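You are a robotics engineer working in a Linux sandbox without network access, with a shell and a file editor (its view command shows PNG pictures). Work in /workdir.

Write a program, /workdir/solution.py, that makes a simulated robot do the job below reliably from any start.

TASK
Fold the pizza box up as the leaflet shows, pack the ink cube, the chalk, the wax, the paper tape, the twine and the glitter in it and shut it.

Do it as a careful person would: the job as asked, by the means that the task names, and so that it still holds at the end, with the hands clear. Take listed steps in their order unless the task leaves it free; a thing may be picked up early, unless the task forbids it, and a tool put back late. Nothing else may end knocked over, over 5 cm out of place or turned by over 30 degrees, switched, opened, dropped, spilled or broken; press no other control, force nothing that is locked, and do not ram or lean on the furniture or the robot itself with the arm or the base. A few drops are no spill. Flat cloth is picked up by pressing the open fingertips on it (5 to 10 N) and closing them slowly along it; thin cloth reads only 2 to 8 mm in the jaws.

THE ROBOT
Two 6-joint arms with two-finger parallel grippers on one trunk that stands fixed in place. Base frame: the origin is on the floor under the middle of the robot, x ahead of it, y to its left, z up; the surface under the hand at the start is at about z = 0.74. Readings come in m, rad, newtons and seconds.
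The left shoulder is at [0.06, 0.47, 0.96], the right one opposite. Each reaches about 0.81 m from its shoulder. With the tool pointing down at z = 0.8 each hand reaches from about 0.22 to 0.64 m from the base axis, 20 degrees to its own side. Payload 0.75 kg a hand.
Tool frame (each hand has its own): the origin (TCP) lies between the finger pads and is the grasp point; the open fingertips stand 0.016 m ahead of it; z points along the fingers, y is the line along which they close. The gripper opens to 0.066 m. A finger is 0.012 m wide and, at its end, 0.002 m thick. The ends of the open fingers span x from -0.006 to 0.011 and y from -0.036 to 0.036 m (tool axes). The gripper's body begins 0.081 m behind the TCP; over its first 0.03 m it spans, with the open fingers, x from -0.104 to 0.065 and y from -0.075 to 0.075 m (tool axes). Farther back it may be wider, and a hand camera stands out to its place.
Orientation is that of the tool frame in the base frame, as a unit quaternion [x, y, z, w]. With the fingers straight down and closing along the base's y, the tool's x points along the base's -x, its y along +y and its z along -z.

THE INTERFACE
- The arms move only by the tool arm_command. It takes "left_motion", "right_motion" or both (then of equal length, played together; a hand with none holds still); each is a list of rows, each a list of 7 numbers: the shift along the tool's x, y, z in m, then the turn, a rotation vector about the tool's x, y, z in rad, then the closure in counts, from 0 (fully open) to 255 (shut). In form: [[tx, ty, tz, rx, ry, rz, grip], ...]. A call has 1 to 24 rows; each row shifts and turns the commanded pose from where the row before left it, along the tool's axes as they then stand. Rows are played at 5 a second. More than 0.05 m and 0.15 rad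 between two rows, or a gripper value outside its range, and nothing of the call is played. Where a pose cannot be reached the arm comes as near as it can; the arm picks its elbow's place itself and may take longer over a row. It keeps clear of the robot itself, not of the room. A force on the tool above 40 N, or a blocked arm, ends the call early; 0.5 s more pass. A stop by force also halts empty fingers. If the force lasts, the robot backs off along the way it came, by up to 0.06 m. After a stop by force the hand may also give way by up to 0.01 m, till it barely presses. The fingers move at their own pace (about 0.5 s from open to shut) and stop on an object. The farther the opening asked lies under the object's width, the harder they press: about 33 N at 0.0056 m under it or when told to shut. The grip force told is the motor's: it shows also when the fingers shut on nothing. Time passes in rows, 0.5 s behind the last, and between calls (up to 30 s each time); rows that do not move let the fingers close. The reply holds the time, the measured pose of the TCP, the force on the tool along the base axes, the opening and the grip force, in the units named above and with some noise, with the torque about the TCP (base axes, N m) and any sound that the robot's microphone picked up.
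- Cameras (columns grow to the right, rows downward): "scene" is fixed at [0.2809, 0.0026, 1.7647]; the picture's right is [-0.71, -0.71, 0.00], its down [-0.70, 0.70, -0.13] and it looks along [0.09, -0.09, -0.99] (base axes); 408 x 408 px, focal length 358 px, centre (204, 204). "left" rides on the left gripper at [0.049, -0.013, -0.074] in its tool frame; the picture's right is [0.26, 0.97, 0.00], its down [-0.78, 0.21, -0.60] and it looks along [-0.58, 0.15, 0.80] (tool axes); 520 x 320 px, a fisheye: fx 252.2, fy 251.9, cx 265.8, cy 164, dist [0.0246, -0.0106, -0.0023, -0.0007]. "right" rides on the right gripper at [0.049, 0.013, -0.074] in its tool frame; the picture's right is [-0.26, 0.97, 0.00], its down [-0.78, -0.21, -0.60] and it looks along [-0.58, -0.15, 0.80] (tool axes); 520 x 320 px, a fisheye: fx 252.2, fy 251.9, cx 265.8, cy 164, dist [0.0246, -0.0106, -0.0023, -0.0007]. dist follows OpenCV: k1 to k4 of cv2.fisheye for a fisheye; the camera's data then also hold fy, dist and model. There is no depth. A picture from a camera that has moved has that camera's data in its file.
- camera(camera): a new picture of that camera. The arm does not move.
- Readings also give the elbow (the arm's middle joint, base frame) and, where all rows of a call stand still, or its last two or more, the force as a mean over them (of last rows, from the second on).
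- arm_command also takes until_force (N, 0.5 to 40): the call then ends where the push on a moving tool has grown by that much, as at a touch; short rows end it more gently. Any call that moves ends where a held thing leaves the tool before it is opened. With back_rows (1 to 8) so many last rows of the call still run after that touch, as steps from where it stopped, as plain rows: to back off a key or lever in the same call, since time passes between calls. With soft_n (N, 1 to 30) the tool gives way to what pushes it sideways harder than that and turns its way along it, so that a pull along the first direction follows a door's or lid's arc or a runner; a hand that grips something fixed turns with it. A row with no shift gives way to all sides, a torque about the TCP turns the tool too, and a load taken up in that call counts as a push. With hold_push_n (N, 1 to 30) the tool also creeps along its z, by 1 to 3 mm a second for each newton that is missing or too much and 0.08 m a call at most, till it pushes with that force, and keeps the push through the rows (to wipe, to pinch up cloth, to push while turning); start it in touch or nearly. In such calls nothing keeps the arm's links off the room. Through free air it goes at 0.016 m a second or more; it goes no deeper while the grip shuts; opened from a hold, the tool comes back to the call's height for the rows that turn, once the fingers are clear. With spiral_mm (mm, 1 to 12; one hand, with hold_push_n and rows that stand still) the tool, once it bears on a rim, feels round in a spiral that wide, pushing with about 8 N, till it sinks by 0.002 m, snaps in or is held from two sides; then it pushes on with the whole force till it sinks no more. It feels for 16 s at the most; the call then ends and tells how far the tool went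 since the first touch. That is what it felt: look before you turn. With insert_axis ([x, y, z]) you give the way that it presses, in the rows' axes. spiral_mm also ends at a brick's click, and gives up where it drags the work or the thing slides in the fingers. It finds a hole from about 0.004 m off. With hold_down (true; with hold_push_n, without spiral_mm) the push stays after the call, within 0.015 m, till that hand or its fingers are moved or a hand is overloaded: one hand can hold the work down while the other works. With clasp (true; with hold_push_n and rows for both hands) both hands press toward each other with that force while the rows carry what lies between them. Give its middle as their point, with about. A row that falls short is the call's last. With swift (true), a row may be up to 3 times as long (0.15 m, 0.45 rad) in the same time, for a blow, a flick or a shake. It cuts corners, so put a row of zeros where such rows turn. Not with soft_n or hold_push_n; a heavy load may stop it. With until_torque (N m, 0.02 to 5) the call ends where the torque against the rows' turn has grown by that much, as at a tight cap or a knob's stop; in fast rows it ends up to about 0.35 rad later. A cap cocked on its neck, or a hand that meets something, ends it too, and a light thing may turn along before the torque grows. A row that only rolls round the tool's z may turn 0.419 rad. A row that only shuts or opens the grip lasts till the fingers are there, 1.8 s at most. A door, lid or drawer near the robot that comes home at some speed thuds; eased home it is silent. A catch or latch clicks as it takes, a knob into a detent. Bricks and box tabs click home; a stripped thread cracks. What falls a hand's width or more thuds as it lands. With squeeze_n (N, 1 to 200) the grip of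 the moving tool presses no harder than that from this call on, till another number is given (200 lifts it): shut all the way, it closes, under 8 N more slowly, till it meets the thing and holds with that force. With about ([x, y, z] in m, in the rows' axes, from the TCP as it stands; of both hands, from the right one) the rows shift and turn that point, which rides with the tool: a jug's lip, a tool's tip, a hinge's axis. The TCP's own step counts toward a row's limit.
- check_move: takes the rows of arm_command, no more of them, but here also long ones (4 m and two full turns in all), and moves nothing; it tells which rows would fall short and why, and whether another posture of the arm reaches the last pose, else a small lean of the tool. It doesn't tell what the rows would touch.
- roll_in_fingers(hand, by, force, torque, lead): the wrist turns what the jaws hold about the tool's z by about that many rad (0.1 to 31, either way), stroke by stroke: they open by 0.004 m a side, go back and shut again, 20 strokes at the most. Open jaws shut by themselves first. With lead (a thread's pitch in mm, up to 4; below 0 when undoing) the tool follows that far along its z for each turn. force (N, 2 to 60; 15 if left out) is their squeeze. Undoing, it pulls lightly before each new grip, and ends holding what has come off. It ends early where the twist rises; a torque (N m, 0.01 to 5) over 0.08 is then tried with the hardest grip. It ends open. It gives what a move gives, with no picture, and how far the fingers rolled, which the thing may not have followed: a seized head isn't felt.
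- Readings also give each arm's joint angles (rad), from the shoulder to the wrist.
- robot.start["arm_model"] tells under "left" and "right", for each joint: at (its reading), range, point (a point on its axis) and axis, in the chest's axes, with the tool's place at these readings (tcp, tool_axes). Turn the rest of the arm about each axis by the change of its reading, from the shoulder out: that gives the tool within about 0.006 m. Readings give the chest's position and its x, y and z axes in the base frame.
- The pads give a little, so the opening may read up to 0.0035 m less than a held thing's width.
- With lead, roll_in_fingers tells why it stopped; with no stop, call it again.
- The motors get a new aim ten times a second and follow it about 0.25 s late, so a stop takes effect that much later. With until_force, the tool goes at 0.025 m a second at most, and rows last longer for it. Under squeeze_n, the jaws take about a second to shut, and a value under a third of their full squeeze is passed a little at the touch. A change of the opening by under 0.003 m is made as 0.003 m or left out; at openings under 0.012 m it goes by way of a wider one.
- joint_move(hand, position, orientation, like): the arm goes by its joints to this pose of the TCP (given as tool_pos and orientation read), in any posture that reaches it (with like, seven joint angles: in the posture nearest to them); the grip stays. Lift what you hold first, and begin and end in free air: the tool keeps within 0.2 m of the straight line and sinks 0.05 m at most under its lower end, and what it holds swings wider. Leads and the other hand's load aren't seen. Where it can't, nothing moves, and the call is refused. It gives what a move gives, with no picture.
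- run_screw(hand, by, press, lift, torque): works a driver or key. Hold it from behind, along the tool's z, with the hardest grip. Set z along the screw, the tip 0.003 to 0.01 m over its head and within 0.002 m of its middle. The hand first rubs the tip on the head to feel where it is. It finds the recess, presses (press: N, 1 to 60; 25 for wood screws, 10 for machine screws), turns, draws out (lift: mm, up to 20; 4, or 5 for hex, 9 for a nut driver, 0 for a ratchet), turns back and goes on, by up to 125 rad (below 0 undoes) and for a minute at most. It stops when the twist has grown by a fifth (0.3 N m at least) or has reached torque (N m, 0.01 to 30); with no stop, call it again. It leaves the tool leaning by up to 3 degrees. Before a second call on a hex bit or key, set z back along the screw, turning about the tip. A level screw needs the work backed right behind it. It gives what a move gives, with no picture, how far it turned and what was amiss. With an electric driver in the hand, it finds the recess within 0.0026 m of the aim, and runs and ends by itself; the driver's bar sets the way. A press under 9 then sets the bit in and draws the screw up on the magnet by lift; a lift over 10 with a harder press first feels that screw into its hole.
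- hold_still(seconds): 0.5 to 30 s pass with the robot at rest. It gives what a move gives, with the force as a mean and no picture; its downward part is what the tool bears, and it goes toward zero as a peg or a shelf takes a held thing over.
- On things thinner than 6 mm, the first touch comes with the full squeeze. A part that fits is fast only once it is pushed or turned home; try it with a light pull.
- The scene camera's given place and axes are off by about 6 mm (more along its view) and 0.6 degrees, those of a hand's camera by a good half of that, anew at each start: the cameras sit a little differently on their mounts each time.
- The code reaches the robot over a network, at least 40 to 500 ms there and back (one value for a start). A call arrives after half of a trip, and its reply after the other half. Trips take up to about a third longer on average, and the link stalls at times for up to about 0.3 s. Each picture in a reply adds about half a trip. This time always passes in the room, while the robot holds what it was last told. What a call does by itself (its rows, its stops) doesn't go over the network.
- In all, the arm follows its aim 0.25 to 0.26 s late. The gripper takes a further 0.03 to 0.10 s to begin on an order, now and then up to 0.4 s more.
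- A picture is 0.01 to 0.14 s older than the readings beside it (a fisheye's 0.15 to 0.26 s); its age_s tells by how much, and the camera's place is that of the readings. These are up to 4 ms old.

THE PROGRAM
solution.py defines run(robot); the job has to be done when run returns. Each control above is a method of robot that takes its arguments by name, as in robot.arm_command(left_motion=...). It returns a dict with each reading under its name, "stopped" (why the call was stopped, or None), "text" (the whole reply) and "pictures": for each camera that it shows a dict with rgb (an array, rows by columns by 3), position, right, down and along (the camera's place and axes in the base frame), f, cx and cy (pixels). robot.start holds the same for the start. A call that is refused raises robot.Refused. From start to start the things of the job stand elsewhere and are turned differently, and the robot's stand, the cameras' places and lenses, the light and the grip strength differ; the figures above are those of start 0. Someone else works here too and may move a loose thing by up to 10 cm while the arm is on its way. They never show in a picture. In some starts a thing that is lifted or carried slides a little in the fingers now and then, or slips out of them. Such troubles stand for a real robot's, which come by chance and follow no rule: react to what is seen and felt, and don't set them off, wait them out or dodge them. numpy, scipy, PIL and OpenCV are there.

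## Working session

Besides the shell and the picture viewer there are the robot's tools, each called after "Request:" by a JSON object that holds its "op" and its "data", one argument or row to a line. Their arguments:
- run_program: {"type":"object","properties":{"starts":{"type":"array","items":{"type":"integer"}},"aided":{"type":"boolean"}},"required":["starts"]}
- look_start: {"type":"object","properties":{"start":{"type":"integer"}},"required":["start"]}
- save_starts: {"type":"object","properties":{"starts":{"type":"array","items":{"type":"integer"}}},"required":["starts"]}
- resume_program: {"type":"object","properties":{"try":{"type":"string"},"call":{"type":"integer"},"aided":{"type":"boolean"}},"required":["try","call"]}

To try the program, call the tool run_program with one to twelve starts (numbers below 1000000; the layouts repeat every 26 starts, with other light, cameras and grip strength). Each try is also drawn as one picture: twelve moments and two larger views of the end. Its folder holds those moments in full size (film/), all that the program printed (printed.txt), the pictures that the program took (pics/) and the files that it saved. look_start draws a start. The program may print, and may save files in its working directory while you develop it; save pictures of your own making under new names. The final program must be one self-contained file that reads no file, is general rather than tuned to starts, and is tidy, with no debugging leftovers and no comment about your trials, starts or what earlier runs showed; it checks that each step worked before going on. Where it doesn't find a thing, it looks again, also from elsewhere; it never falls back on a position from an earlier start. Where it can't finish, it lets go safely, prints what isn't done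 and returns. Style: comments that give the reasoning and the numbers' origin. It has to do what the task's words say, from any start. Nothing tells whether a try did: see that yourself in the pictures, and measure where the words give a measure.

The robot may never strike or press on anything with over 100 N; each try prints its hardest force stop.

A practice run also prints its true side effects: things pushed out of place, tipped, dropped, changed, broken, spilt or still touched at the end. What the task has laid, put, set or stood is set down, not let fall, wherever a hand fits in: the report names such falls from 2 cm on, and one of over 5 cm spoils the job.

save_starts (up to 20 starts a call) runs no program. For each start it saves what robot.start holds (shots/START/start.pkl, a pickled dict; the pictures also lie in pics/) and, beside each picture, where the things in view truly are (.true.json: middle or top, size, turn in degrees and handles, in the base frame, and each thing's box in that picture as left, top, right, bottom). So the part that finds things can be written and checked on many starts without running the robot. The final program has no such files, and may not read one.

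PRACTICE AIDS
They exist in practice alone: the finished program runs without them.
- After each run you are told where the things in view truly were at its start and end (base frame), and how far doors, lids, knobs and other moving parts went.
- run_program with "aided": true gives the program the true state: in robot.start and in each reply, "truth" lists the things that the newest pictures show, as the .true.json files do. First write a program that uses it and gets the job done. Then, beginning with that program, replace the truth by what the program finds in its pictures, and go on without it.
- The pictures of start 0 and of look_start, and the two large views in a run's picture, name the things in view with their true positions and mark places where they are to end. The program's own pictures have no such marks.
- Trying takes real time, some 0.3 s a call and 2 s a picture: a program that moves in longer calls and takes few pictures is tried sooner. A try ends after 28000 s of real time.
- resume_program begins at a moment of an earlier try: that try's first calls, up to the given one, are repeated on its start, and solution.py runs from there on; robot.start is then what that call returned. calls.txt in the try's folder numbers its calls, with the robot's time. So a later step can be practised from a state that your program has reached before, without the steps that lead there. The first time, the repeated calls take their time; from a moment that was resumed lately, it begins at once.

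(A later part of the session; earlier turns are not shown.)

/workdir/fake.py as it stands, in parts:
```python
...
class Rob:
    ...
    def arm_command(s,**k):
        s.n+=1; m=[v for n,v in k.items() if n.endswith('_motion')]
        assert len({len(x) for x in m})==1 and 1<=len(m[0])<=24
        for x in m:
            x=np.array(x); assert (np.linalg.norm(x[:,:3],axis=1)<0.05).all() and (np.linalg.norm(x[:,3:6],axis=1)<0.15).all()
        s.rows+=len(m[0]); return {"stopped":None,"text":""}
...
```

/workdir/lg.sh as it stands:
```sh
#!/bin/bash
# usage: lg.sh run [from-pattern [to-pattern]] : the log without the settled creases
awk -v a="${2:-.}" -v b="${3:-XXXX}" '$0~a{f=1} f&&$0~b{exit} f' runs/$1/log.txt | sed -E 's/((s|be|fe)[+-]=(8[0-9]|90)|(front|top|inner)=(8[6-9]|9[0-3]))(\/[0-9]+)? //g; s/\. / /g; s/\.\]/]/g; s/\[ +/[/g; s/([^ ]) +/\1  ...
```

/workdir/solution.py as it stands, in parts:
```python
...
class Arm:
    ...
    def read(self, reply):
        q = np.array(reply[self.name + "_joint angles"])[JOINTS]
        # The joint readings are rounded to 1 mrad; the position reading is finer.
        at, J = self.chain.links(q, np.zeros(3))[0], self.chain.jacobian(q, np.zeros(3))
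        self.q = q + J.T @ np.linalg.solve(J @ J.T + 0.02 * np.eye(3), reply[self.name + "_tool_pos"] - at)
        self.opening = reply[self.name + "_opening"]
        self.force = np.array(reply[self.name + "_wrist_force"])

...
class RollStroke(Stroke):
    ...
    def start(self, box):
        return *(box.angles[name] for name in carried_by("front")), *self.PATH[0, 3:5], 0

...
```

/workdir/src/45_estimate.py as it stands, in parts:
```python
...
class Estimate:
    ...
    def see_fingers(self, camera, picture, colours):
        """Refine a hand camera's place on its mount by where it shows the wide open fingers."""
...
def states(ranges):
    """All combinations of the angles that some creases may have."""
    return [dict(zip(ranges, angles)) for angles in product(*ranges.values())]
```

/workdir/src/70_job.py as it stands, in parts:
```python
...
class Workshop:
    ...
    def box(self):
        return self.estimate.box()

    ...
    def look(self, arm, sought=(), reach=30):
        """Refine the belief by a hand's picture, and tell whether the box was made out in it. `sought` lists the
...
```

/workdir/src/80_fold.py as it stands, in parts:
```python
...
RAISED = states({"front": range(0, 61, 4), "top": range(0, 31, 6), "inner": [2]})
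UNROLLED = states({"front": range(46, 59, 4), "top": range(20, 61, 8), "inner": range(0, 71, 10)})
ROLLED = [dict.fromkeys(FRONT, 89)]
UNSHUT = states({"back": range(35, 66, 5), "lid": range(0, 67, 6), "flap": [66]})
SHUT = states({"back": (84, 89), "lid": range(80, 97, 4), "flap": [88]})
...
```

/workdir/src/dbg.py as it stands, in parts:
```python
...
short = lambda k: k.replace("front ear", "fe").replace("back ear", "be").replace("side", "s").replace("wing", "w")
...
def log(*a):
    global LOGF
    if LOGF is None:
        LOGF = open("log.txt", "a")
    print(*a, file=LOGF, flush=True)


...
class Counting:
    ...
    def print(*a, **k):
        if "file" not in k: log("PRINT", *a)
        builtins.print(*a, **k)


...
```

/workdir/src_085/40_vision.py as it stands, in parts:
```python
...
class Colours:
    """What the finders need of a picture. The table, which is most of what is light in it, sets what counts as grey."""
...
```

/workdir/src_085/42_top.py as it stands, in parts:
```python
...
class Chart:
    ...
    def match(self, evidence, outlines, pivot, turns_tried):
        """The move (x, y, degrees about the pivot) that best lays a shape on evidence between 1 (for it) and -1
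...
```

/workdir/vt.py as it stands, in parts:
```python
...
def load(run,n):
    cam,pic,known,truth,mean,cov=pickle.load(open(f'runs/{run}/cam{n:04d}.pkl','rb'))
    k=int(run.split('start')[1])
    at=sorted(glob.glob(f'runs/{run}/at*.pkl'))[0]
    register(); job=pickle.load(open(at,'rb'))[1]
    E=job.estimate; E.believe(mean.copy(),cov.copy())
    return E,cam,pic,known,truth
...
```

```bash
cd /workdir; p(){ awk -v a=$2 -v b=$3 'match($0,/\[[0-9]+\]/){n=substr($0,RSTART+1,RLENGTH-2)+0} n>=a&&n<=b' <(./lg.sh $1) | cut -c1-175; }; echo S0; p 086_start0 364 381; echo S1; p 086_start1 85 97;  echo S5; p 086_start5 26 41 | grep -v "^ .*\(press\|travel\)"
```

```text
S0
 [364] travel l [148 94 90] lag [-0 -2 3] F [-10 9 2] o 66 | w+=96 [-4 -1.7 -0 ]
[365] look l ['wing+'] True 0.92 err [-3.7 -2.4 0 ] w+=96/97 0.5s
== [365] t=883 cpu=97 fold the lid's flap up
[365] plan flap right 1.38 st=-50 sw=30 flip=-1 up= end=112 [307 -13 -7] [array([122., -30., 4])] 0.2s
 [366] travel l [102 -8 60] lag [-0 1 3] F [8 -12 -4] o 0 | w+=96 w-=96 [-3.7 -2.4 0 ]
[367] look l True 0.80 err [-3.5 -2.4 0 ] w+=96/97 w-=96/98 0.1s
 [368] hold l [122 -28 4] lag [-0 2 -0] F [-4 7 8] o 0 | w+=96 w-=96 [-3.5 -2.4 0 ]
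 [369] hold l [122 -27 3] lag [0 0 -0] F [10 -17 23] o 0 | w+=96 w-=96 [-3.5 -2.4 0 ]
 [370] travel r [242 -48 48] lag [2 -3 2] F [-14 -8 3] o 66 | w+=96 w-=96 [-3.5 -2.4 0 ]
[372] look r True 0.94 err [-3.1 -2.1 0 ] w+=96/97 w-=96/98 0.2s
 [373] catch_edge r [232 -49 9] lag [-4 -4 1] F [18 -3 1] o 66 l [120 -26 3] lag [-1 2 -0] F [-9 -4 29] o 0 | flap=4 w+=96 w-=96 [-2.1 -4.1 0 ]
 [374] lift_edge r [231 -49 7] lag [-1 -4 -2] F [30 5 -4] o 66 l [120 -25 3] lag [-2 2 -0] F [-12 2 30] o 0 | w+=96 w-=96 [-2.1 -5.1 0 ]
 [375] lift_edge r [231 -49 7] lag [-0 -3 -1] F [19 -3 2] o 66 l [120 -25 3] lag [-2 2 -0] F [-7 -5 28] o 0 | w+=96 w-=96 [-2.1 -5.1 0 ]
 [376] lift_edge r [231 -49 7] lag [-0 -3 -0] F [24 -1 2] o 66 l [120 -25 3] lag [-2 2 -0] F [-8 -5 28] o 0 | w+=96 w-=96 [-2.1 -5.1 0 ]
 [377] lift_edge r [231 -48 7] lag [0 -3 -0] F [26 0 -1] o 66 l [120 -25 3] lag [-2 2 -0] F [-8 -4 29] o 0 | w+=96 w-=96 [-2.1 -5.1 0 ]
 [378] lift_edge r [231 -48 7] lag [-0 -3 0] F [20 -4 -3] o 66 l [120 -25 3] lag [-2 2 -0] F [-8 -6 29] o 0 | w+=96 w-=96 [-2.1 -5.1 0 ]
 [379] lift_edge r [190 -11 19] lag [-41 35 11] F [16 6 -7] o 66 l [119 -25 3] lag [-3 3 -0] F [-12 -2 28] o 0 | w+=96 w-=96 [-1.1 -6.1 0 ]
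 [380] lift_edge r [198 -18 24] lag [8 -7 -0] F [15 10 -6] o 66 l [119 -25 3] lag [-2 3 -1] F [10 -12 26] o 0 | w+=96 w-=96 [-1.1 -6.1 0 ]
 [381] lift_edge r [245 -51 48] lag [5 -6 2] F [-15 -9 2] o 66 | w+=96 w-=96 [-1.1 -6.1 0 ]
[381] lifted 0 w+=96 w-=96
PRINT fold the lid's flap up: its edge slipped off the finger
[381] WITHDRAW 
S1
 [85] lift_edge r [-2 -91 6] lag [-2 -0 -0] F [-2 -22 -1] o 66 l [-0 8 7] lag [-0 1 -1] F [2 9 30] o 0 | be+=-14 s-=3 [1.1 0.2 -0.2]
 [86] lift_edge r [-2 -91 6] lag [-2 0 -1] F [9 -8 -10] o 66 l [-0 8 7] lag [-0 1 -0] F [3 9 28] o 0 | be+=-14 s-=4 [1.1 0.2 -0.2]
 [87] lift_edge r [-2 -91 7] lag [-2 0 -0] F [9 -8 -12] o 66 l [-0 8 7] lag [-0 2 -0] F [4 10 28] o 0 | be+=-14 s-=5 [1.1 0.2 -0.2]
 [88] lift_edge r [-1 -90 7] lag [-2 0 -0] F [7 -13 -14] o 66 l [-0 8 7] lag [-0 2 -1] F [2 10 30] o 0 | be+=-14 s-=6 [1.1 -0.8 -0.2]
 [89] lift_edge r [-1 -90 9] lag [-1 0 1] F [15 -2 -13] o 66 l [-0 8 7] lag [-0 2 -1] F [3 10 30] o 0 | be+=-14 s-=7 [1.1 -0.8 -0.2]
 [90] lift_edge r [-1 -90 9] lag [-1 0 -0] F [8 -13 -14] o 66 l [-0 8 7] lag [-0 2 -0] F [4 10 31] o 0 | be+=-14 s-=8 [1.1 -0.8 -0.2]
 [91] lift_edge r [-1 -89 11] lag [-1 0 2] F [4 -17 -13] o 66 l [-0 9 7] lag [-0 2 -0] F [0 13 29] o 0 | be+=-14 s-=11 [1.1 -0.8 -0.2]
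 [92] lift_edge r [-1 -89 12] lag [-1 0 0] F [4 -18 -12] o 66 l [-0 9 7] lag [-0 2 -0] F [4 12 28] o 0 | be+=-14 s-=12 [1.1 -0.8 -0.2]
 [93] lift_edge r [-0 -89 14] lag [-1 0 2] F [11 -10 -12] o 66 l [-0 9 7] lag [-0 3 -0] F [2 12 28] o 0 | be+=-14 s-=15 [1.1 -1.8 -0.2]
 [94] lift_edge r [-0 -87 17] lag [-0 1 3] F [2 -20 -10] o 66 l [-0 10 7] lag [-0 3 -0] F [0 13 28] o 0 | be+=-14 s-=19 [1.1 -1.8 -1.2]
 [95] lift_edge r [-51 -27 48] lag [-51 60 31] F [-3 -1 -3] o 66 l [-0 9 7] lag [-0 3 -0] F [3 12 27] o 0 | be+=-14 s-=28 [1.1 -1.8 -1.2]
 [96] lift_edge r [-52 -27 51] lag [-1 -0 -1] F [-8 -15 0] o 66 l [0 9 7] lag [0 3 -0] F [-8 8 29] o 0 | be+=-14 s-=28 [1.1 -1.8 -1.2]
 [97] lift_edge r [2 -100 43] lag [2 -3 0] F [12 14 -4] o 66 | be+=-14 s-=28 [1.1 -1.8 -1.2]
[97] lifted 0 be+=-14 s-=28
PRINT fold the right side up: its edge slipped off the finger
[97] WITHDRAW 
S5
[26] survey [369 -45 31] 0.99 [5.7 -2.9 0.4] boards 2 leaflet [[650.0, -315.0], [685.0, 185.0]] ink c:0.78/8 chalk:0.83/7 wax:0.73/7 paper:0.86/7 twine:0.83/7 glitt:0.85/7 4.3
== [26] t=70 cpu=14 fold the right side up
[26] plan side- right 1.02 st=0 sw=0 flip=-1 up= end=147 [369 -45 31] [array([0., 28., 6])] 0.9s
[29] look l True 0.93 err [6.6 -2.1 0 ] 0.2s
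 [30] hold l [1 27 7] lag [1 -2 1] F [-2 6 12] o 0 | [6.6 -2.1 0 ]
 [31] hold l [2 27 7] lag [0 0 -0] F [1 -2 25] o 0 | [6.6 -2.1 0 ]
[34] look r True 0.97 err [6.5 -2.3 -0 ] 0.2s
 [35] catch_edge r [-0 -91 4] lag [-0 1 -0] F [16 -10 -5] o 66 l [2 27 7] lag [1 0 0] F [-1 3 31] o 0 | [6.5 -2.3 -0 ]
 [36] lift_edge r [-0 -91 5] lag [-0 1 -0] F [12 -13 -7] o 66 l [2 28 7] lag [1 1 -0] F [-2 4 30] o 0 | [6.5 -2.3 -0 ]
 [37] lift_edge r [-0 -90 5] lag [-0 0 -0] F [12 -15 -8] o 66 l [2 28 7] lag [1 1 -0] F [-1 -1 30] o 0 | [6.5 -3.3 -1 ]
 [38] lift_edge r [-0 -90 6] lag [-0 0 0] F [18 -10 -9] o 66 l [2 28 7] lag [1 1 -0] F [-1 -2 29] o 0 | s-=3 [6.5 -3.3 -1 ]
 [39] lift_edge r [0 -90 7] lag [0 0 0] F [10 -17 -9] o 66 l [2 28 7] lag [1 2 -0] F [-4 4 30] o 0 | s-=4 [6.5 -3.3 -1 ]
 [40] lift_edge r [-0 -90 8] lag [-0 -0 1] F [10 -16 -9] o 66 l [2 28 7] lag [1 2 -0] F [-2 1 28] o 0 | s-=6 [6.5 -3.3 -1 ]
 !! call 41 arm_command stopped: stopped in row 2 (right hand): the arm was blocked (hand on something outside); the commanded pose is now the measured one
PRINT fold the right side up: stopped in row 2 (right hand): the arm was blocked (hand on something outside)
[41] WITHDRAW 
```

```bash
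cd /workdir; export OMP_NUM_THREADS=1 OPENBLAS_NUM_THREADS=1; ./lg.sh 086_start1 "\[97\] WITH" "fold the left front" | grep -v "^ " | head -24; python3 vt.py v/a.png 086_start1:110 086_start1:112 086_start1:115 086_start1:105 2>&1 | tail -5; cat lay.py | head -30
```

```text
                                              ~~~~^^^^^^^^^^^^
  File "/workdir/vt.py", line 3, in load
    cam,pic,known,truth,mean,cov=pickle.load(open(f'runs/{run}/cam{n:04d}.pkl','rb'))
                                             ~~~~^^^^^^^^^^^^^^^^^^^^^^^^^^^^^^^^^^^
FileNotFoundError: [Errno 2] No such file or directory: 'runs/086_start1/cam0105.pkl'
import json,glob,pickle,time,sys,numpy as np
exec(''.join(open(f).read() for f in sorted(glob.glob('/workdir/src/[0-9]*.py'))+['/workdir/src/dbg.py']))
def layout(i):
    T={}
    for f in glob.glob(f'/workdir/shots/{i}/**/*.true.json',recursive=True):
        j=json.load(open(f)); j=j if isinstance(j,list) else j.get('things',j)
        for t in j: T[t['name']]=t
    b=T['pizza box']
    box=Box(np.array([*b['centre'][:2],0.7415]),about(UP,wrap(b['yaw']+90)),{n:0 for n in CREASES})
    return box,T,pickle.load(open(f'/workdir/shots/{i}/start.pkl','rb'))
class Dummy:
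    def __init__(s,start): s.start=start
def shop(i,cls):
    box,T,s=layout(i)
    W=cls(Dummy(s)); E=W.estimate
    E.mean[E.POSE]=[*box.origin[:2],np.radians(box.yaw)]
    for trio in (THINGS[:3],THINGS[3:]):
        c=np.array([T[t.name]['centre'] for t in trio]); d=max((a-b for a in c for b in c),key=np.linalg.norm)
        tb=[t for k,t in T.items() if k.endswith('board') and np.linalg.norm(np.array(t['centre'])-c.mean(0))<0.05]
        mid,yaw=(np.array(tb[0]['centre']),tb[0]['yaw']+90) if tb else (c.mean(0),bearing(d))
        W.boards.append(np.array([*mid[:2],0.748])+rectangle(0.24,0.085)@about(UP,yaw).T)
        for t in trio: W.loose[t]=Sighting(1,np.array([*T[t.name]['centre'][:2],0.748]),T[t.name]['yaw'])
    pic=s['pictures']['scene']; C=Colours(pic); v=View(pic)
    move,_,_=find_box(v,C,box,[-2,0,2]); v=v.moved(np.array([-move[0],-move[1],0,0,0,0]))
    W.leaflet=find_leaflet(v,C,box_outlines(box)+W.boards)
    return W
def why(arm, aims, obstacles):
    postures, room = arm.solve(aims)
    own = np.array([hand_points(aim) for aim in aims]); x, z = own[..., 0], own[..., 2]
    return "room %.0f plate %.0f table %.0f"%(room*1000, 1000*np.maximum(x - PLATE_X, z - PLATE_Z).min(), 1000*(z[:, -len(BODY_POINTS):].min() - TABLE_Z)), [round(1000*min(hand_gap(a,p) for a in aims)) for p in [PLATE_EDGE]+[o.points for o in obstacles]]awk: warning: escape sequence `\[' treated as plain `['
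awk: warning: escape sequence `\]' treated as plain `]'
```

```bash
cd /workdir; export OMP_NUM_THREADS=1 OPENBLAS_NUM_THREADS=1; cat > seg.sh <<'E'
#!/bin/bash
# usage: seg.sh run from-call to-call
./lg.sh $1 | awk -v a=$2 -v b=$3 'match($0,/\[[0-9]+\]/){n=substr($0,RSTART+1,RLENGTH-2)+0} n>=a&&n<=b' | cut -c1-175
E
chmod +x seg.sh; ./seg.sh 086_start1 97 135 | grep -v "^ " | cut -c1-120; python3 vt.py v/a.png 086_start1:110 086_start1:112 086_start1:115 086_start1:126 2>&1 | tail -5
```

```text
[97] lifted 0 be+=-14 s-=28
PRINT fold the right side up: its edge slipped off the finger
[97] WITHDRAW 
[108] survey [381 70 2] 0.90 [1.3 5.1 -1.4] boards 2 leaflet [[774.0, -151.0], [690.0, 376.0]] ink c:0.82/2 chalk:0.74/5
[110] look r ['side-'] False 0.83 err [1.2 5.1 -1.4] s-=28/3 0.4s
[112] look r ['side-'] False 0.85 err [1.2 5.1 -1.4] s-=28/3 0.4s
[115] look r ['side-'] False 0.85 err [1.2 5.1 -1.4] s-=28/3 0.4s
PRINT fold the right side up: the side- is not to be made out
[115] WITHDRAW 
[121] survey [381 70 2] 0.90 [1.2 5.3 -1.5] boards 2 leaflet [[774.0, -150.0], [690.0, 379.0]] ink c:0.83/2 chalk:0.75/5
[123] look r ['side-'] False 0.80 err [1.2 5.3 -1.5] s-=28/6 0.4s
[125] look r ['side-'] False 0.84 err [1.2 5.3 -1.5] s-=28/6 0.4s
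[128] look r ['side-'] False 0.86 err [1.2 5.3 -1.5] s-=28/6 0.4s
PRINT fold the right side up: the side- is not to be made out
[128] WITHDRAW 
[134] survey [381 67 2] 0.96 [1.1 2.1 -0.7] boards 2 leaflet [[774.0, -151.0], [690.0, 379.0]] ink c:0.82/2 chalk:0.75/3
                                              ~~~~^^^^^^^^^^^^
  File "/workdir/vt.py", line 3, in load
    cam,pic,known,truth,mean,cov=pickle.load(open(f'runs/{run}/cam{n:04d}.pkl','rb'))
                                             ~~~~^^^^^^^^^^^^^^^^^^^^^^^^^^^^^^^^^^^
FileNotFoundError: [Errno 2] No such file or directory: 'runs/086_start1/cam0126.pkl'
```

```bash
cd /workdir; export OMP_NUM_THREADS=1 OPENBLAS_NUM_THREADS=1; python3 vt.py v/a.png 086_start1:110 086_start1:112 086_start1:115 086_start1:123 2>&1 | tail -5
```

```text
086_start1:110 0.6818181818181818 {'s+': (84, 85), 'fe+': (-14, -14), 'be+': (-14, -14), 's-': (28, 28)}
086_start1:112 0.796875 {'s+': (84, 84), 'fe+': (-14, -15), 'be+': (-14, -15), 's-': (28, 27)}
086_start1:115 0.7964071856287425 {'s+': (84, 85), 'fe+': (-14, -14), 'be+': (-14, -14), 's-': (28, 27)}
086_start1:123 0.680365296803653 {'s+': (84, 85), 'fe+': (-14, -14), 'be+': (-14, -14), 's-': (28, 28)}
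```

View /workdir/v/a.png

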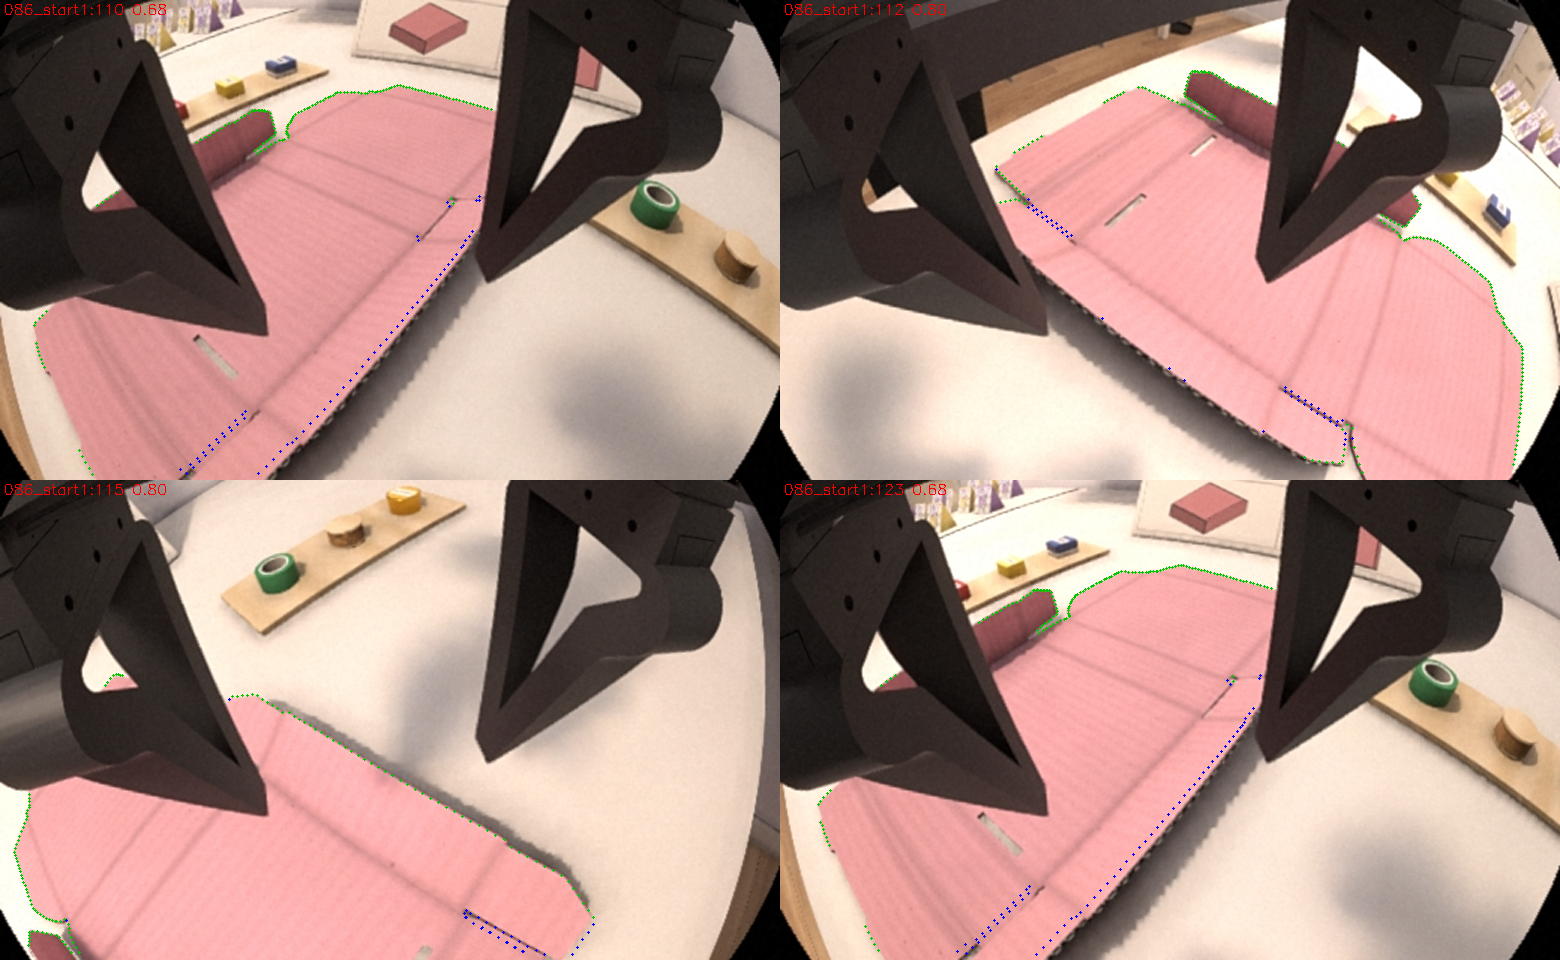

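```bash
cd /workdir; export OMP_NUM_THREADS=1 OPENBLAS_NUM_THREADS=1; cat > t20.py <<'E'
# replays the looks with sought states; usage: t20.py part runs...
from vt import *
import re,os
def cases(runs):
    for run in runs:
        lifted=None
        for l in open(f'runs/{run}/log.txt'):
            m=re.match(r"\[(\d+)\] plan (\S+( ear.)?) ",l)
            if m: name=m.group(2)
            if ' lifted ' in l: lifted=name; continue
            m=re.match(r"\[(\d+)\] look (.) (\[.*?\])? ?(True|False)",l)
            if 'WITHDRAW' in l: lifted=None
            if not m: continue
            n=int(m.group(1))
            if m.group(3):
                k=eval(m.group(3))
                if k==['back']: s=states({"back": range(0,70,2)})
                elif 'lid' in k: s=SHUT+UNSHUT
                elif 'front' in k:
                    kn=pickle.load(open(f'runs/{run}/cam{n:04d}.pkl','rb'))[2]
                    s=ROLLED+UNROLLED if kn['front']>62 or kn['top']>40 else RAISED
                elif 'ear' in k[0]: s=states({k[0]:range(-10,130,5)}) if len(k)==1 else states({k[0]: range(-12, 110, 8), k[1]: range(60, 91, 6)})
                else: s=states({k[0]:range(0,130,4)})
                yield run,n,s,'S'
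            elif lifted:
                yield run,n,(states({lifted:range(0,46,3)}) if lifted!='front' else states({'front':[2],'top':range(0,37,3)})),'L'
            lifted=None
class W(Workshop):
    def __init__(s,E,pic): s.estimate,s.pic=E,pic
    def shoot(s,arm):
        C=Colours(s.pic)
        if s.wide: s.estimate.see_fingers(arm.name,s.pic,C)
        return s.pic,C
if __name__=="__main__":
    part=int(sys.argv[1]); runs=[os.path.basename(r) for p in sys.argv[2:] for r in sorted(glob.glob('runs/'+p))]
    out=[]
    for i,(run,n,s,kind) in enumerate(cases(runs)):
        if i%2!=part: continue
        E,cam,pic,known,truth=load(run,n); w=W(E,pic); w.wide=True
        ok=w.look(E.arms[cam],s); b=E.box()
        e=max(abs(b.angles[k]-known[k]) for k in s[0]); pe=np.linalg.norm(b.origin[:2]-known['box'][:2])*1000
        out.append((kind,ok,e))
        if not ok or e>(5 if kind=='S' else 2.5): print(run,n,kind,ok,{short(k):(round(known[k]),round(b.angles[k])) for k in s[0]},'pos %.1f'%pe,flush=True)
    for kind in 'SL':
        es=[e for k,ok,e in out if k==kind and ok]; print(kind,len(es),'of',sum(k==kind for k,_,_ in out),'err 50/90/max',np.percentile(es,[50,90,100]))
E
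(time python3 t20.py 0 '086_*' > f_a.txt 2>&1) 2>&1 | grep real & python3 t20.py 1 '086_*' > f_b.txt 2>&1; wait; cat f_a.txt f_b.txt
```

```text
real	0m37.730s
086_start0 353 S False {'w+': (96, 7)} pos 1.1
086_start1 112 S False {'s-': (28, 3)} pos 5.2
086_start1 123 S False {'s-': (28, 6)} pos 5.5
086_start1 128 S False {'s-': (28, 6)} pos 5.5
086_start12 301 S True {'front': (0, 2), 'top': (18, 12), 'inner': (1, 2)} pos 7.1
086_start12 357 S True {'front': (0, 2), 'top': (18, 12), 'inner': (1, 3)} pos 7.0
086_start15 384 L True {'w-': (27, 32)} pos 4.2
086_start15 416 L True {'flap': (8, 4)} pos 3.5
086_start19 53 L True {'s+': (24, 20)} pos 7.4
086_start19 125 L True {'s-': (10, 4)} pos 11.6
086_start19 186 S False {'fe-': (-23, -9)} pos 8.0
086_start2 309 L True {'w-': (24, 28)} pos 1.0
086_start2 399 S False {'w+': (96, 7)} pos 2.6
086_start2 444 L True {'flap': (6, 15)} pos 0.7
086_start23 104 L True {'s+': (6, 10)} pos 1.8
086_start3 208 L True {'front': (0, 3), 'top': (15, 5)} pos 1.6
086_start3 410 L True {'flap': (1, 8)} pos 1.0
086_start7 48 L True {'s-': (9, 12)} pos 8.2
086_start7 104 S True {'s+': (31, 24)} pos 7.0
086_start7 287 S True {'front': (43, 46), 'top': (33, 27), 'inner': (4, 5)} pos 9.3
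S 58 of 64 err 50/90/max [0.5 4.4 6.4]
L 18 of 18 err 50/90/max [3.2 7.8 9.5]
086_start0 418 L True {'flap': (7, 14)} pos 5.8
086_start1 110 S False {'s-': (28, 3)} pos 5.2
086_start1 115 S False {'s-': (28, 3)} pos 5.2
086_start1 125 S False {'s-': (28, 6)} pos 5.5
086_start1 136 S False {'s-': (28, 21)} pos 2.3
086_start15 100 L True {'s-': (9, 4)} pos 6.8
086_start15 581 S True {'back': (87, 88), 'lid': (96, 90), 'flap': (83, 88)} pos 2.0
086_start2 216 L True {'front': (0, 1), 'top': (16, 12)} pos 0.9
086_start2 392 L True {'w+': (8, 16)} pos 1.6
086_start23 319 L True {'w-': (24, 27)} pos 2.2
086_start3 306 L True {'w-': (23, 27)} pos 3.6
086_start3 468 L True {'flap': (9, 6)} pos 3.2
S 61 of 65 err 50/90/max [0.6 3.6 6. ]
L 17 of 17 err 50/90/max [2.  5.7 8.3]
```

```bash
cd /workdir; f(){ ./seg.sh $1 $2 $3 | sed -E 's/ o 66 [lr] \[.*\|/ |/; s/lift_edge //'; }; echo S7; f 086_start7 346 361; echo S3; f 086_start3 397 410; echo S12; f 086_start12 36 57 | awk 'NR%2'
```

```text
S7
 [346] travel l [166 73 47] lag [1 0 -2] F [2 -2 3] o 0 | [-7.1 6.9 0.3]
[347] look l True 0.87 err [-7.8 6.2 0.2] 0.1s
 [348] hold l [163 29 3] lag [-1 -3 -2] F [-5 3 9] o 0 | [-7.8 6.2 0.2]
 [349] hold l [163 29 1] lag [0 -0 -2] F [-5 2 25] o 0 | [-7.8 6.2 0.2]
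 [352] travel r [165 -80 45] lag [1 4 1] F [-5 -4 3] o 66 | [-7.8 6.2 0.2]
[354] look r True 0.82 err [-8 6.1 0.2] 0.2s
 [355] catch_edge r [162 -78 4] lag [-2 3 -0] F [8 -15 -4] | [-8 6.1 0.2]
 [356] r [162 -77 4] lag [-2 0 -0] F [-13 -33 7] | [-8 6.1 0.2]
 [357] r [163 -77 4] lag [-2 0 -0] F [-16 -35 4] | [-8 6.1 0.2]
 [358] r [163 -76 4] lag [-1 1 -0] F [1 -21 2] | [-8 6.1 0.2]
 [359] r [163 -76 4] lag [-1 0 -0] F [-11 -31 1] | [-8 6.1 0.2]
 [360] r [165 -75 5] lag [1 1 1] F [-4 -26 -1] | [-9 6.1 -0.8]
 !! call 361 arm_command stopped: stopped in row 2 (right hand): the arm was blocked; the commanded pose is now the measured one
PRINT fold the right wing up: stopped in row 2 (right hand): the arm was blocked
[361] WITHDRAW 
S3
 [397] r [233 2 8] lag [-0 -2 1] F [27 1 -6] | flap=4 w+=97 w-=96 [-2.3 -0.1 0.6]
 [398] r [232 -1 7] lag [-1 -6 -2] F [-3 -3 -0] | w+=97 w-=96 [-1.3 -0.1 1.6]
 [399] r [233 2 9] lag [1 -2 1] F [5 2 -3] | w+=97 w-=96 [-1.3 -1.1 1.6]
 [400] r [235 2 12] lag [2 -2 2] F [-6 -2 -2] | w+=97 w-=96 [-1.3 -1.1 1.6]
 [401] r [237 1 14] lag [2 -3 1] F [-4 -2 -1] | w+=97 w-=96 [-1.3 -1.1 1.6]
 [402] r [238 0 15] lag [1 -4 -1] F [-8 -5 0] | w+=97 w-=96 [-1.3 -1.1 1.6]
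 [403] r [239 1 16] lag [1 -4 -0] F [-8 -5 1] | w+=97 w-=96 [-1.3 -1.1 1.6]
 [404] r [240 -0 16] lag [1 -5 -3] F [-5 -1 -1] | w+=97 w-=96 [-1.3 -1.1 1.6]
 [405] r [238 -3 7] lag [-1 -7 -12] F [-9 -4 4] | w+=97 w-=96 [-1.3 -1.1 1.6]
 [406] r [241 4 11] lag [2 -0 4] F [0 -0 -4] | w+=97 w-=96 [-1.3 -1.1 1.6]
 [407] r [246 7 25] lag [5 2 13] F [2 1 -8] | w+=97 w-=96 [-1.3 -1.1 1.6]
 [408] r [305 -46 18] lag [66 -51 5] F [17 7 -7] | w+=97 w-=96 [18.7 9.9 2.6]
 [409] r [303 -46 53] lag [64 -50 7] F [7 3 -6] o 66 | w+=97 w-=96 [20.7 10.9 2.6]
[409] lifted 35 w+=97 w-=96
[410] look r True 0.76 err [0.8 0.5 0.2] flap=1/12 w+=97/99 w-=96/98 0.2s
S12
 [36] r [-3 -91 5] lag [-3 0 -1] F [-6 -25 2] | [5.4 -4.4 -0.4]
 [38] r [-3 -91 5] lag [-3 0 -0] F [-12 -30 -0] | s-=2 [5.4 -4.4 -0.4]
 [40] r [-3 -90 6] lag [-3 0 -1] F [-8 -28 -1] | s-=3 [5.4 -5.4 -0.4]
 [42] r [-3 -90 7] lag [-3 0 -0] F [-4 -23 -3] | s-=4 [5.4 -5.4 -0.4]
 [44] r [-3 -89 8] lag [-3 0 0] F [-5 -23 -4] | s-=6 [5.4 -5.4 -0.4]
 [46] r [-2 -89 10] lag [-2 1 1] F [-8 -28 -5] | s-=8 [5.4 -6.4 -0.4]
 [48] r [-2 -88 11] lag [-2 0 0] F [-9 -29 -5] | s-=11 [4.4 -6.4 -0.4]
 [50] r [-2 -88 13] lag [-2 1 0] F [-6 -26 -5] | s-=13 [4.4 -7.4 -1.4]
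 [52] r [-1 -86 14] lag [-1 1 1] F [-5 -27 -3] | s-=15 [4.4 -7.4 -1.4]
 [54] r [-1 -86 15] lag [-1 0 1] F [-6 -26 -3] | s-=16 [4.4 -8.4 -1.4]
 [56] r [-2 -95 11] lag [-2 1 0] F [8 12 -5] | s-=4 [4.4 -8.4 -1.4]
[57] lifted 16 s-=4
[57] WITHDRAW 
```

```bash
cd /workdir; ./seg.sh 086_start3 386 399 | cut -c1-200; sed -n 395,410p runs/086_start3/calls.txt; ls runs/086_start3 | grep -v pkl
```

```text
 [386] slide l [-1 86 75] lag [-1 -1 -0] F [0 1 -7] o 66 | [-4.5 1.8 -0.8]
[387] look l True 0.73 err [-2.7 1.1 -0.2] 0.2s
[387] plan flap right 0.60 st=0 sw=30 flip=1 up= end=112 [289 -42 -11] [array([122., 0., 6])] 2.9s
 [389] travel l [113 40 48] lag [-0 1 -3] F [0 -1 4] o 0 | w+=97 w-=96 [-2.7 1.1 -0.2]
[390] look l True 0.86 err [-2.5 1.2 -0.3] w+=97/99 w-=96/98 0.2s
 [391] hold l [121 -2 7] lag [-0 -2 0] F [-8 10 12] o 0 | w+=97 w-=96 [-3.5 2.2 -0.3]
 [392] hold l [122 -2 6] lag [0 -0 -1] F [4 -4 26] o 0 | w+=97 w-=96 [-3.5 2.2 -0.3]
 [393] travel r [239 6 46] lag [-1 2 -0] F [-10 -7 3] o 66 | w+=97 w-=96 [-3.5 2.2 -0.3]
[395] look r True 0.99 err [-3.3 1.9 -0.4] w+=97/99 w-=96/98 0.2s
 [396] catch_edge r [233 2 6] lag [-3 -2 -1] F [30 3 -5] o 66 l [121 -2 6] lag [-1 0 -0] F [-9 -2 30] o 0 | w+=97 w-=96 [-2.3 0.9 0.6]
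 [397] lift_edge r [233 2 8] lag [-0 -2 1] F [27 1 -6] o 66 l [121 -2 6] lag [-1 1 -1] F [-13 0 30] o 0 | flap=4 w+=97 w-=96 [-2.3 -0.1 0.6]
 [398] lift_edge r [232 -1 7] lag [-1 -6 -2] F [-3 -3 -0] o 66 l [120 -3 7] lag [-2 -1 0] F [-6 5 2] o 0 | w+=97 w-=96 [-1.3 -0.1 1.6]
 [399] lift_edge r [233 2 9] lag [1 -2 1] F [5 2 -3] o 66 l [120 -3 7] lag [-2 -1 0] F [-0 -0 7] o 0 | w+=97 w-=96 [-1.3 -1.1 1.6]
395 887.5 s camera
396 891.5 s arm_command
397 892.5 s arm_command
398 894.1 s arm_command
399 895.2 s arm_command
400 896.2 s arm_command
401 897.3 s arm_command
402 898.3 s arm_command
403 899.4 s arm_command
404 900.4 s arm_command
405 901.6 s arm_command
406 902.6 s arm_command
407 903.7 s arm_command
408 905.5 s arm_command
409 906.8 s arm_command
410 907.0 s camera
calls.txt
film
film.png
log.txt
pics
printed.txt
solution.py
```

```bash
cd /workdir; python3 - <<'E'
import re,glob
for d in sorted(glob.glob('runs/0[678]*_start*')):
    try: L=open(d+'/log.txt').read().split('\n')
    except: continue
    seen=False
    for l in L:
        m=re.search(r"\[(\d+)\] (lift_edge|bend_flap|catch_edge) [lr] \[.*? o \d+ [lr] \[.*?F \[(.*?)\]",l)
        if m:
            F=[float(x) for x in m.group(3).split()]
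            if F[2]<14 and not seen: print(d,m.group(1),m.group(2),F); seen=True
            elif F[2]>=14: seen=False
E
cat > ex/q1.py <<'E'
def run(robot):
    print(robot.start["text"][:1500]); print({k: v for k, v in robot.start.items() if k not in ("pictures", "truth", "text", "arm_model")})
E
cp solution.py /tmp/sol_keep.py; cp ex/q1.py solution.py
```

```text
runs/077_start4 36 lift_edge [4.0, 8.0, 13.0]
runs/077_start4 95 lift_edge [2.0, 8.0, 13.0]
runs/086_start2 340 lift_edge [6.0, 5.0, 0.0]
runs/086_start3 398 lift_edge [-6.0, 5.0, 2.0]
```

Request:
{"op": "resume_program", "data": {
  "try": "086_start3",
  "call": 398,
  "aided": true
}}

```text
start 3: the program ran to its end; ended at 894 s after 0 calls; force stops 1, the hardest at 40 N; side effects: kit box flap is still touched; picture: runs/087_start3/film.png
truly, at the start (base frame, m): pizza box middle [0.345, -0.082, 0.741], turned -96.0 degrees; ink cube middle [0.398, 0.275, 0.757], turned -148.0 degrees; pizza box inside top [0.347, -0.082, 0.743], turned -96.0 degrees; chalk middle [0.444, 0.215, 0.757], turned -143.0 degrees; wax middle [0.49, 0.155, 0.757], turned -138.0 degrees; paper tape middle [0.49, -0.285, 0.757], turned 105.0 degrees; twine middle [0.42, -0.311, 0.757], turned 110.0 degrees; glitter middle [0.349, -0.337, 0.757], turned 115.0 degrees; second narrow board middle [0.42, -0.311, 0.744], turned 110.0 degrees; pizza box right lid wing middle [0.509, -0.195, 0.741], turned to 0.0 degrees (shut 90.0, open 0.0); pizza box right back ear middle [0.422, -0.196, 0.741], turned to 0.0 degrees (shut 90.0, open 0.0); pizza box right side middle [0.334, -0.187, 0.741], turned to 0.0 degrees (shut 90.0, open 0.0); pizza box left front ear middle [0.266, 0.033, 0.741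], turned to 0.0 degrees (shut 90.0, open 0.0); pizza box lid middle [0.516, -0.099, 0.741], turned to 0.0 degrees (shut 90.0, open 0.0); pizza box back wall middle [0.433, -0.091, 0.741], turned to -0.0 degrees (shut 90.0, open 0.0); pizza box left side middle [0.356, 0.024, 0.741], turned to 0.0 degrees (shut 90.0, open 0.0)
truly, at the end (base frame, m): pizza box middle [0.291, -0.042, 0.742], turned -103.0 degrees; ink cube middle [0.398, 0.275, 0.757], turned -148.0 degrees; pizza box inside top [0.293, -0.042, 0.743], turned -103.0 degrees; chalk middle [0.444, 0.215, 0.757], turned -143.0 degrees; wax middle [0.49, 0.155, 0.757], turned -138.0 degrees; paper tape middle [0.49, -0.285, 0.757], turned 105.0 degrees; twine middle [0.42, -0.311, 0.757], turned 110.0 degrees; glitter middle [0.349, -0.337, 0.757], turned 115.0 degrees; pizza box lid flap middle [0.537, -0.096, 0.742], turned to 1.1 degrees (shut 90.0, open 0.0); pizza box back wall middle [0.378, -0.061, 0.741], turned to -0.0 degrees (shut 90.0, open 0.0); pizza box lid middle [0.459, -0.079, 0.741], turned to 0.0 degrees (shut 90.0, open 0.0); pizza box left back ear middle [0.371, 0.006, 0.761], turned to 85.0 degrees (shut 90.0, open 0.0); pizza box right back ear middle [0.343, -0.119, 0.761], turned to 84.5 degrees (shut 90.0, open 0.0); pizza box left lid wing middle [0.479, -0.001, 0.756], turned to 97.0 degrees (shut 90.0, open 0.0); pizza box right lid wing middle [0.444, -0.158, 0.756], turned to 96.5 degrees (shut 90.0, open 0.0); pizza box left side middle [0.31, 0.043, 0.761], turned to 89.7 degrees (shut 90.0, open 0.0)
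truly, parts that move: pizza box right lid wing turns from 90 (shut) to 0 (open) degrees: 0 at the start, 0 to 169.5 on the way, 96.5 at the end; pizza box right back ear turns from 90 (shut) to 0 (open) degrees: 0 at the start, -29.9 to 150.4 on the way, 84.5 at the end; pizza box right side turns from 90 (shut) to 0 (open) degrees: 0 at the start, 0 to 147.1 on the way, 89.8 at the end; pizza box left front ear turns from 90 (shut) to 0 (open) degrees: 0 at the start, -37.6 to 151.4 on the way, 89.5 at the end; pizza box lid turns from 90 (shut) to 0 (open) degrees: 0 at the start, 0 to 0.3 on the way, 0 at the end; pizza box back wall turns from 90 (shut) to 0 (open) degrees: -0 at the start, -0.5 to 0.4 on the way, -0 at the end; pizza box left side turns from 90 (shut) to 0 (open) degrees: 0 at the start, 0 to 148.8 on the way, 89.7 at the end; pizza box lid flap turns from 90 (shut) to 0 (open) degrees: 0 at the start, 0 to 4.2 on the way, 1.1 at the end
t: 894.1
left_tool_pos: [0.4088, -0.0614, 0.7619]
left_orientation: [0.639, 0.68, -0.258, 0.252]
left_wrist_force: [-5.6, 5.1, 0.3]
left_torque: [-0.08, -0.16, 0.26]
left_opening: 0.0
left_grasp_force: 26.2
left_joint angles: [0.855, 0.967, 0.0, 1.211, 0.941, 0.564, -1.374]
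left_elbow: [0.2438, 0.2579, 1.0807]
right_tool_pos: [0.5178, -0.0995, 0.7582]
right_orientation: [0.761, 0.598, 0.167, -0.189]
right_wrist_force: [-4.9, -1.8, -0.2]
right_torque: [0.15, -0.19, -0.14]
right_opening: 0.0657
right_grasp_force: 0.1
right_joint angles: [0.543, 0.923, 0.0, 1.215, 0.602, 0.794, 1.967]
right_elbow: [0.2961, -0.3281, 1.094]
left joints allow a turn about the tool's z of: [1.571, -4.363]
right joints allow a turn about the tool's z of: [1.047, -4.887]
chest position: [0.0001, 0.0002, 0.9599]
chest axes: [[1.0, 0.0, 0.0], [0.0, 1.0, 0.0], [0.0, 0.0, 1.0]]
stops so far: 1, the hardest at 40 N
{'stopped': None, 't': 894.1, 'left_tool_pos': [0.4088, -0.0614, 0.7619], 'left_orientation': [0.639, 0.68, -0.258, 0.252], 'left_wrist_force': [-5.6, 5.1, 0.3], 'left_torque': [-0.08, -0.16, 0.26], 'left_opening': 0.0, 'left_grasp_force': 26.2, 'left_joint angles': [0.855, 0.967, 0.0, 1.211, 0.941, 0.564, -1.374], 'left_elbow': [0.2438, 0.2579, 1.0807], 'right_tool_pos': [0.5178, -0.0995, 0.7582], 'right_orientation': [0.761, 0.598, 0.167, -0.189], 'right_wrist_force': [-4.9, -1.8, -0.2], 'right_torque': [0.15, -0.19, -0.14], 'right_opening': 0.0657, 'right_grasp_force': 0.1, 'right_joint angles': [0.543, 0.923, 0.0, 1.215, 0.602, 0.794, 1.967], 'right_elbow': [0.2961, -0.3281, 1.094], "left joints allow a turn about the tool's z of": [1.571, -4.363], "right joints allow a turn about the tool's z of": [1.047, -4.887], 'chest position': [0.0001, 0.0002, 0.9599], 'chest axes': [[1.0, 0.0, 0.0], [0.0, 1.0, 0.0], [0.0, 0.0, 1.0]], 'stops so far': '1, the hardest at 40 N'}
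```

```bash
cd /workdir; cat > ex/q1.py <<'E'
import numpy as np
from scipy.spatial.transform import Rotation
def run(robot):
    r = robot.start
    def odd(r):
        return [l for l in r["text"].split("\n") if not l.startswith(("left_", "right_", "t:", "chest", "left joints", "right joints"))]
    def row(hand, v, grip):
        R = Rotation.from_quat(r[hand + "_orientation"]).as_matrix()
        return [*map(float, R.T @ v), 0, 0, 0, grip]
    for step in (0.006, 0.003):
        n = 0
        for i in range(22):
            t = r["t"]
            r = robot.arm_command(left_motion=[row("left", np.array([-0.45, 0.55, -1]) * step * 0 + np.array([0, 0, -step]), 255), [0, 0, 0, 0, 0, 0, 255]])
            F = np.array(r["left_wrist_force"])
            if np.linalg.norm(F) > 33 or n or r["stopped"] or r["t"] - t > 1.35:
                print(i, round(r["t"] - t, 1), F, r["stopped"], odd(r))
            if np.linalg.norm(F) < 15 and i > 5: break
E
cp ex/q1.py solution.py
```

```text
(no output)
```

Request:
{"op": "resume_program", "data": {
  "try": "086_start3",
  "call": 398
}}

```text
start 3: the program ran to its end; ended at 910 s after 15 calls; force stops 1, the hardest at 40 N; side effects: kit box lid is still touched; kit box flap is still touched; picture: runs/088_start3/film.png
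truly, at the start (base frame, m): pizza box middle [0.345, -0.082, 0.741], turned -96.0 degrees; ink cube middle [0.398, 0.275, 0.757], turned -148.0 degrees; pizza box inside top [0.347, -0.082, 0.743], turned -96.0 degrees; chalk middle [0.444, 0.215, 0.757], turned -143.0 degrees; wax middle [0.49, 0.155, 0.757], turned -138.0 degrees; paper tape middle [0.49, -0.285, 0.757], turned 105.0 degrees; twine middle [0.42, -0.311, 0.757], turned 110.0 degrees; glitter middle [0.349, -0.337, 0.757], turned 115.0 degrees; second narrow board middle [0.42, -0.311, 0.744], turned 110.0 degrees; pizza box right lid wing middle [0.509, -0.195, 0.741], turned to 0.0 degrees (shut 90.0, open 0.0); pizza box right back ear middle [0.422, -0.196, 0.741], turned to 0.0 degrees (shut 90.0, open 0.0); pizza box right side middle [0.334, -0.187, 0.741], turned to 0.0 degrees (shut 90.0, open 0.0); pizza box left front ear middle [0.266, 0.033, 0.741], turned to 0.0 degrees (shut 90.0, open 0.0); pizza box lid middle [0.516, -0.099, 0.741], turned to 0.0 degrees (shut 90.0, open 0.0); pizza box back wall middle [0.433, -0.091, 0.741], turned to -0.0 degrees (shut 90.0, open 0.0); pizza box left side middle [0.356, 0.024, 0.741], turned to 0.0 degrees (shut 90.0, open 0.0)
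truly, at the end (base frame, m): pizza box middle [0.298, -0.059, 0.742], turned -101.0 degrees; ink cube middle [0.398, 0.275, 0.757], turned -148.0 degrees; pizza box inside top [0.299, -0.059, 0.743], turned -101.0 degrees; chalk middle [0.444, 0.215, 0.757], turned -143.0 degrees; wax middle [0.49, 0.155, 0.757], turned -138.0 degrees; twine middle [0.42, -0.311, 0.757], turned 110.0 degrees; glitter middle [0.349, -0.337, 0.757], turned 115.0 degrees; pizza box lid flap middle [0.544, -0.107, 0.742], turned to 1.0 degrees (shut 90.0, open 0.0); pizza box back wall middle [0.385, -0.076, 0.741], turned to -0.1 degrees (shut 90.0, open 0.0); pizza box lid middle [0.467, -0.092, 0.741], turned to 0.1 degrees (shut 90.0, open 0.0); pizza box left back ear middle [0.376, -0.009, 0.761], turned to 85.0 degrees (shut 90.0, open 0.0); pizza box right back ear middle [0.352, -0.135, 0.761], turned to 84.5 degrees (shut 90.0, open 0.0); pizza box left lid wing middle [0.485, -0.014, 0.756], turned to 97.0 degrees (shut 90.0, open 0.0); pizza box right lid wing middle [0.454, -0.171, 0.756], turned to 96.5 degrees (shut 90.0, open 0.0); pizza box left side middle [0.314, 0.026, 0.761], turned to 89.7 degrees (shut 90.0, open 0.0); pizza box right side middle [0.281, -0.144, 0.761], turned to 89.7 degrees (shut 90.0, open 0.0)
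truly, parts that move: pizza box right lid wing turns from 90 (shut) to 0 (open) degrees: 0 at the start, 0 to 96.5 on the way, 96.5 at the end; pizza box right back ear turns from 90 (shut) to 0 (open) degrees: 0 at the start, 0 to 84.5 on the way, 84.5 at the end; pizza box right side turns from 90 (shut) to 0 (open) degrees: 0 at the start, 0 to 89.7 on the way, 89.7 at the end; pizza box left front ear turns from 90 (shut) to 0 (open) degrees: 0 at the start, 0 to 0 on the way, 0 at the end; pizza box lid turns from 90 (shut) to 0 (open) degrees: 0 at the start, 0 to 0.2 on the way, 0.1 at the end; pizza box back wall turns from 90 (shut) to 0 (open) degrees: -0 at the start, -0.2 to -0 on the way, -0.1 at the end; pizza box left side turns from 90 (shut) to 0 (open) degrees: 0 at the start, 0 to 89.7 on the way, 89.7 at the end; pizza box lid flap turns from 90 (shut) to 0 (open) degrees: 1.1 at the start, 0.7 to 1.3 on the way, 1 at the end
6 1.2 [-13.2  16.9  28.7] None ['stops so far: 1, the hardest at 40 N']
7 1.1 [ 7.7 -8.5 -1.9] stopped in row 2 (left hand): the force on the tool passed its limit at 40 N (the readings are from after the stop); the commanded pose is now the measured one ['stops so far: 2, the hardest at 40 N', 'stopped in row 2 (left hand): the force on the tool passed its limit at 40 N (the readings are from after the stop); the commanded pose is now the measured one']
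```

```bash
cd /workdir; ./seg.sh 086_start2 337 342 | cut -c1-200; sed -n 337,342p runs/086_start2/calls.txt; grep -h "call 339" runs/086_start2/log.txt; python3 - <<'E'
import re,glob
# 2-row lift calls that lasted long
for d in sorted(glob.glob('runs/086_start*')):
    T={int(l.split()[0]):float(l.split()[1]) for l in open(d+'/calls.txt')}
    ns=[int(m.group(1)) for m in re.finditer(r"\[(\d+)\] lift_edge [lr] .* o 66 [lr] ",open(d+'/log.txt').read())]
    print(d,[(n,round(T[n]-T[n-1],1)) for n in ns if n+2 in ns and n+1 in ns and T[n]-T[n-1]>1.45][:8])
E
```

```text
 [337] lift_edge l [190 74 11] lag [1 -0 1] F [-4 27 0] o 66 r [180 -36 6] lag [-1 -5 -0] F [6 -10 28] o 0 | w+=11 w-=98 [-0.3 -0.8 2.3]
 [338] lift_edge l [191 73 13] lag [2 -1 3] F [-13 34 1] o 66 r [180 -36 6] lag [-1 -5 -0] F [6 -10 28] o 0 | w+=14 w-=98 [-0.3 -0.8 2.3]
 !! call 339 left hand out of reach, approached as far as the arm can: row 1 (row 1: the arm would meet the other arm; short by 0.009 m and 0.017 rad)
 [339] lift_edge l [191 73 13] lag [2 -1 2] F [-1 24 -4] o 66 r [180 -36 6] lag [-1 -6 -0] F [7 -9 28] o 0 | w+=15 w-=98 [-0.3 -0.8 2.3]
 [340] lift_edge l [192 73 15] lag [3 -0 3] F [-1 1 0] o 66 r [181 -36 7] lag [-0 -5 0] F [6 5 0] o 0 | w-=98 [-1.3 -1.8 2.3]
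 [341] lift_edge l [192 72 15] lag [3 -1 2] F [0 1 -2] o 66 r [181 -36 7] lag [-0 -5 -0] F [4 2 11] o 0 | w-=98 [-1.3 -1.8 2.3]
 [342] lift_edge l [191 73 8] lag [2 1 -5] F [-8 10 5] o 66 r [181 -36 7] lag [-0 -5 -0] F [6 4 10] o 0 | w-=98 [-1.3 -1.8 2.3]
337 835.5 s arm_command
338 836.7 s arm_command
339 837.9 s arm_command
340 839.8 s arm_command
341 841.0 s arm_command
342 842.3 s arm_command
   !! call 339 left hand out of reach, approached as far as the arm can: row 1 (row 1: the arm would meet the other arm; short by 0.009 m and 0.017 rad)
runs/086_start0 []
runs/086_start1 []
runs/086_start12 [(50, 1.5)]
runs/086_start15 [(39, 1.5), (48, 1.6), (49, 1.5), (408, 1.6)]
runs/086_start19 []
runs/086_start2 [(43, 1.5), (340, 1.9), (381, 1.5)]
runs/086_start23 []
runs/086_start3 [(398, 1.6)]
runs/086_start5 []
runs/086_start7 []
```

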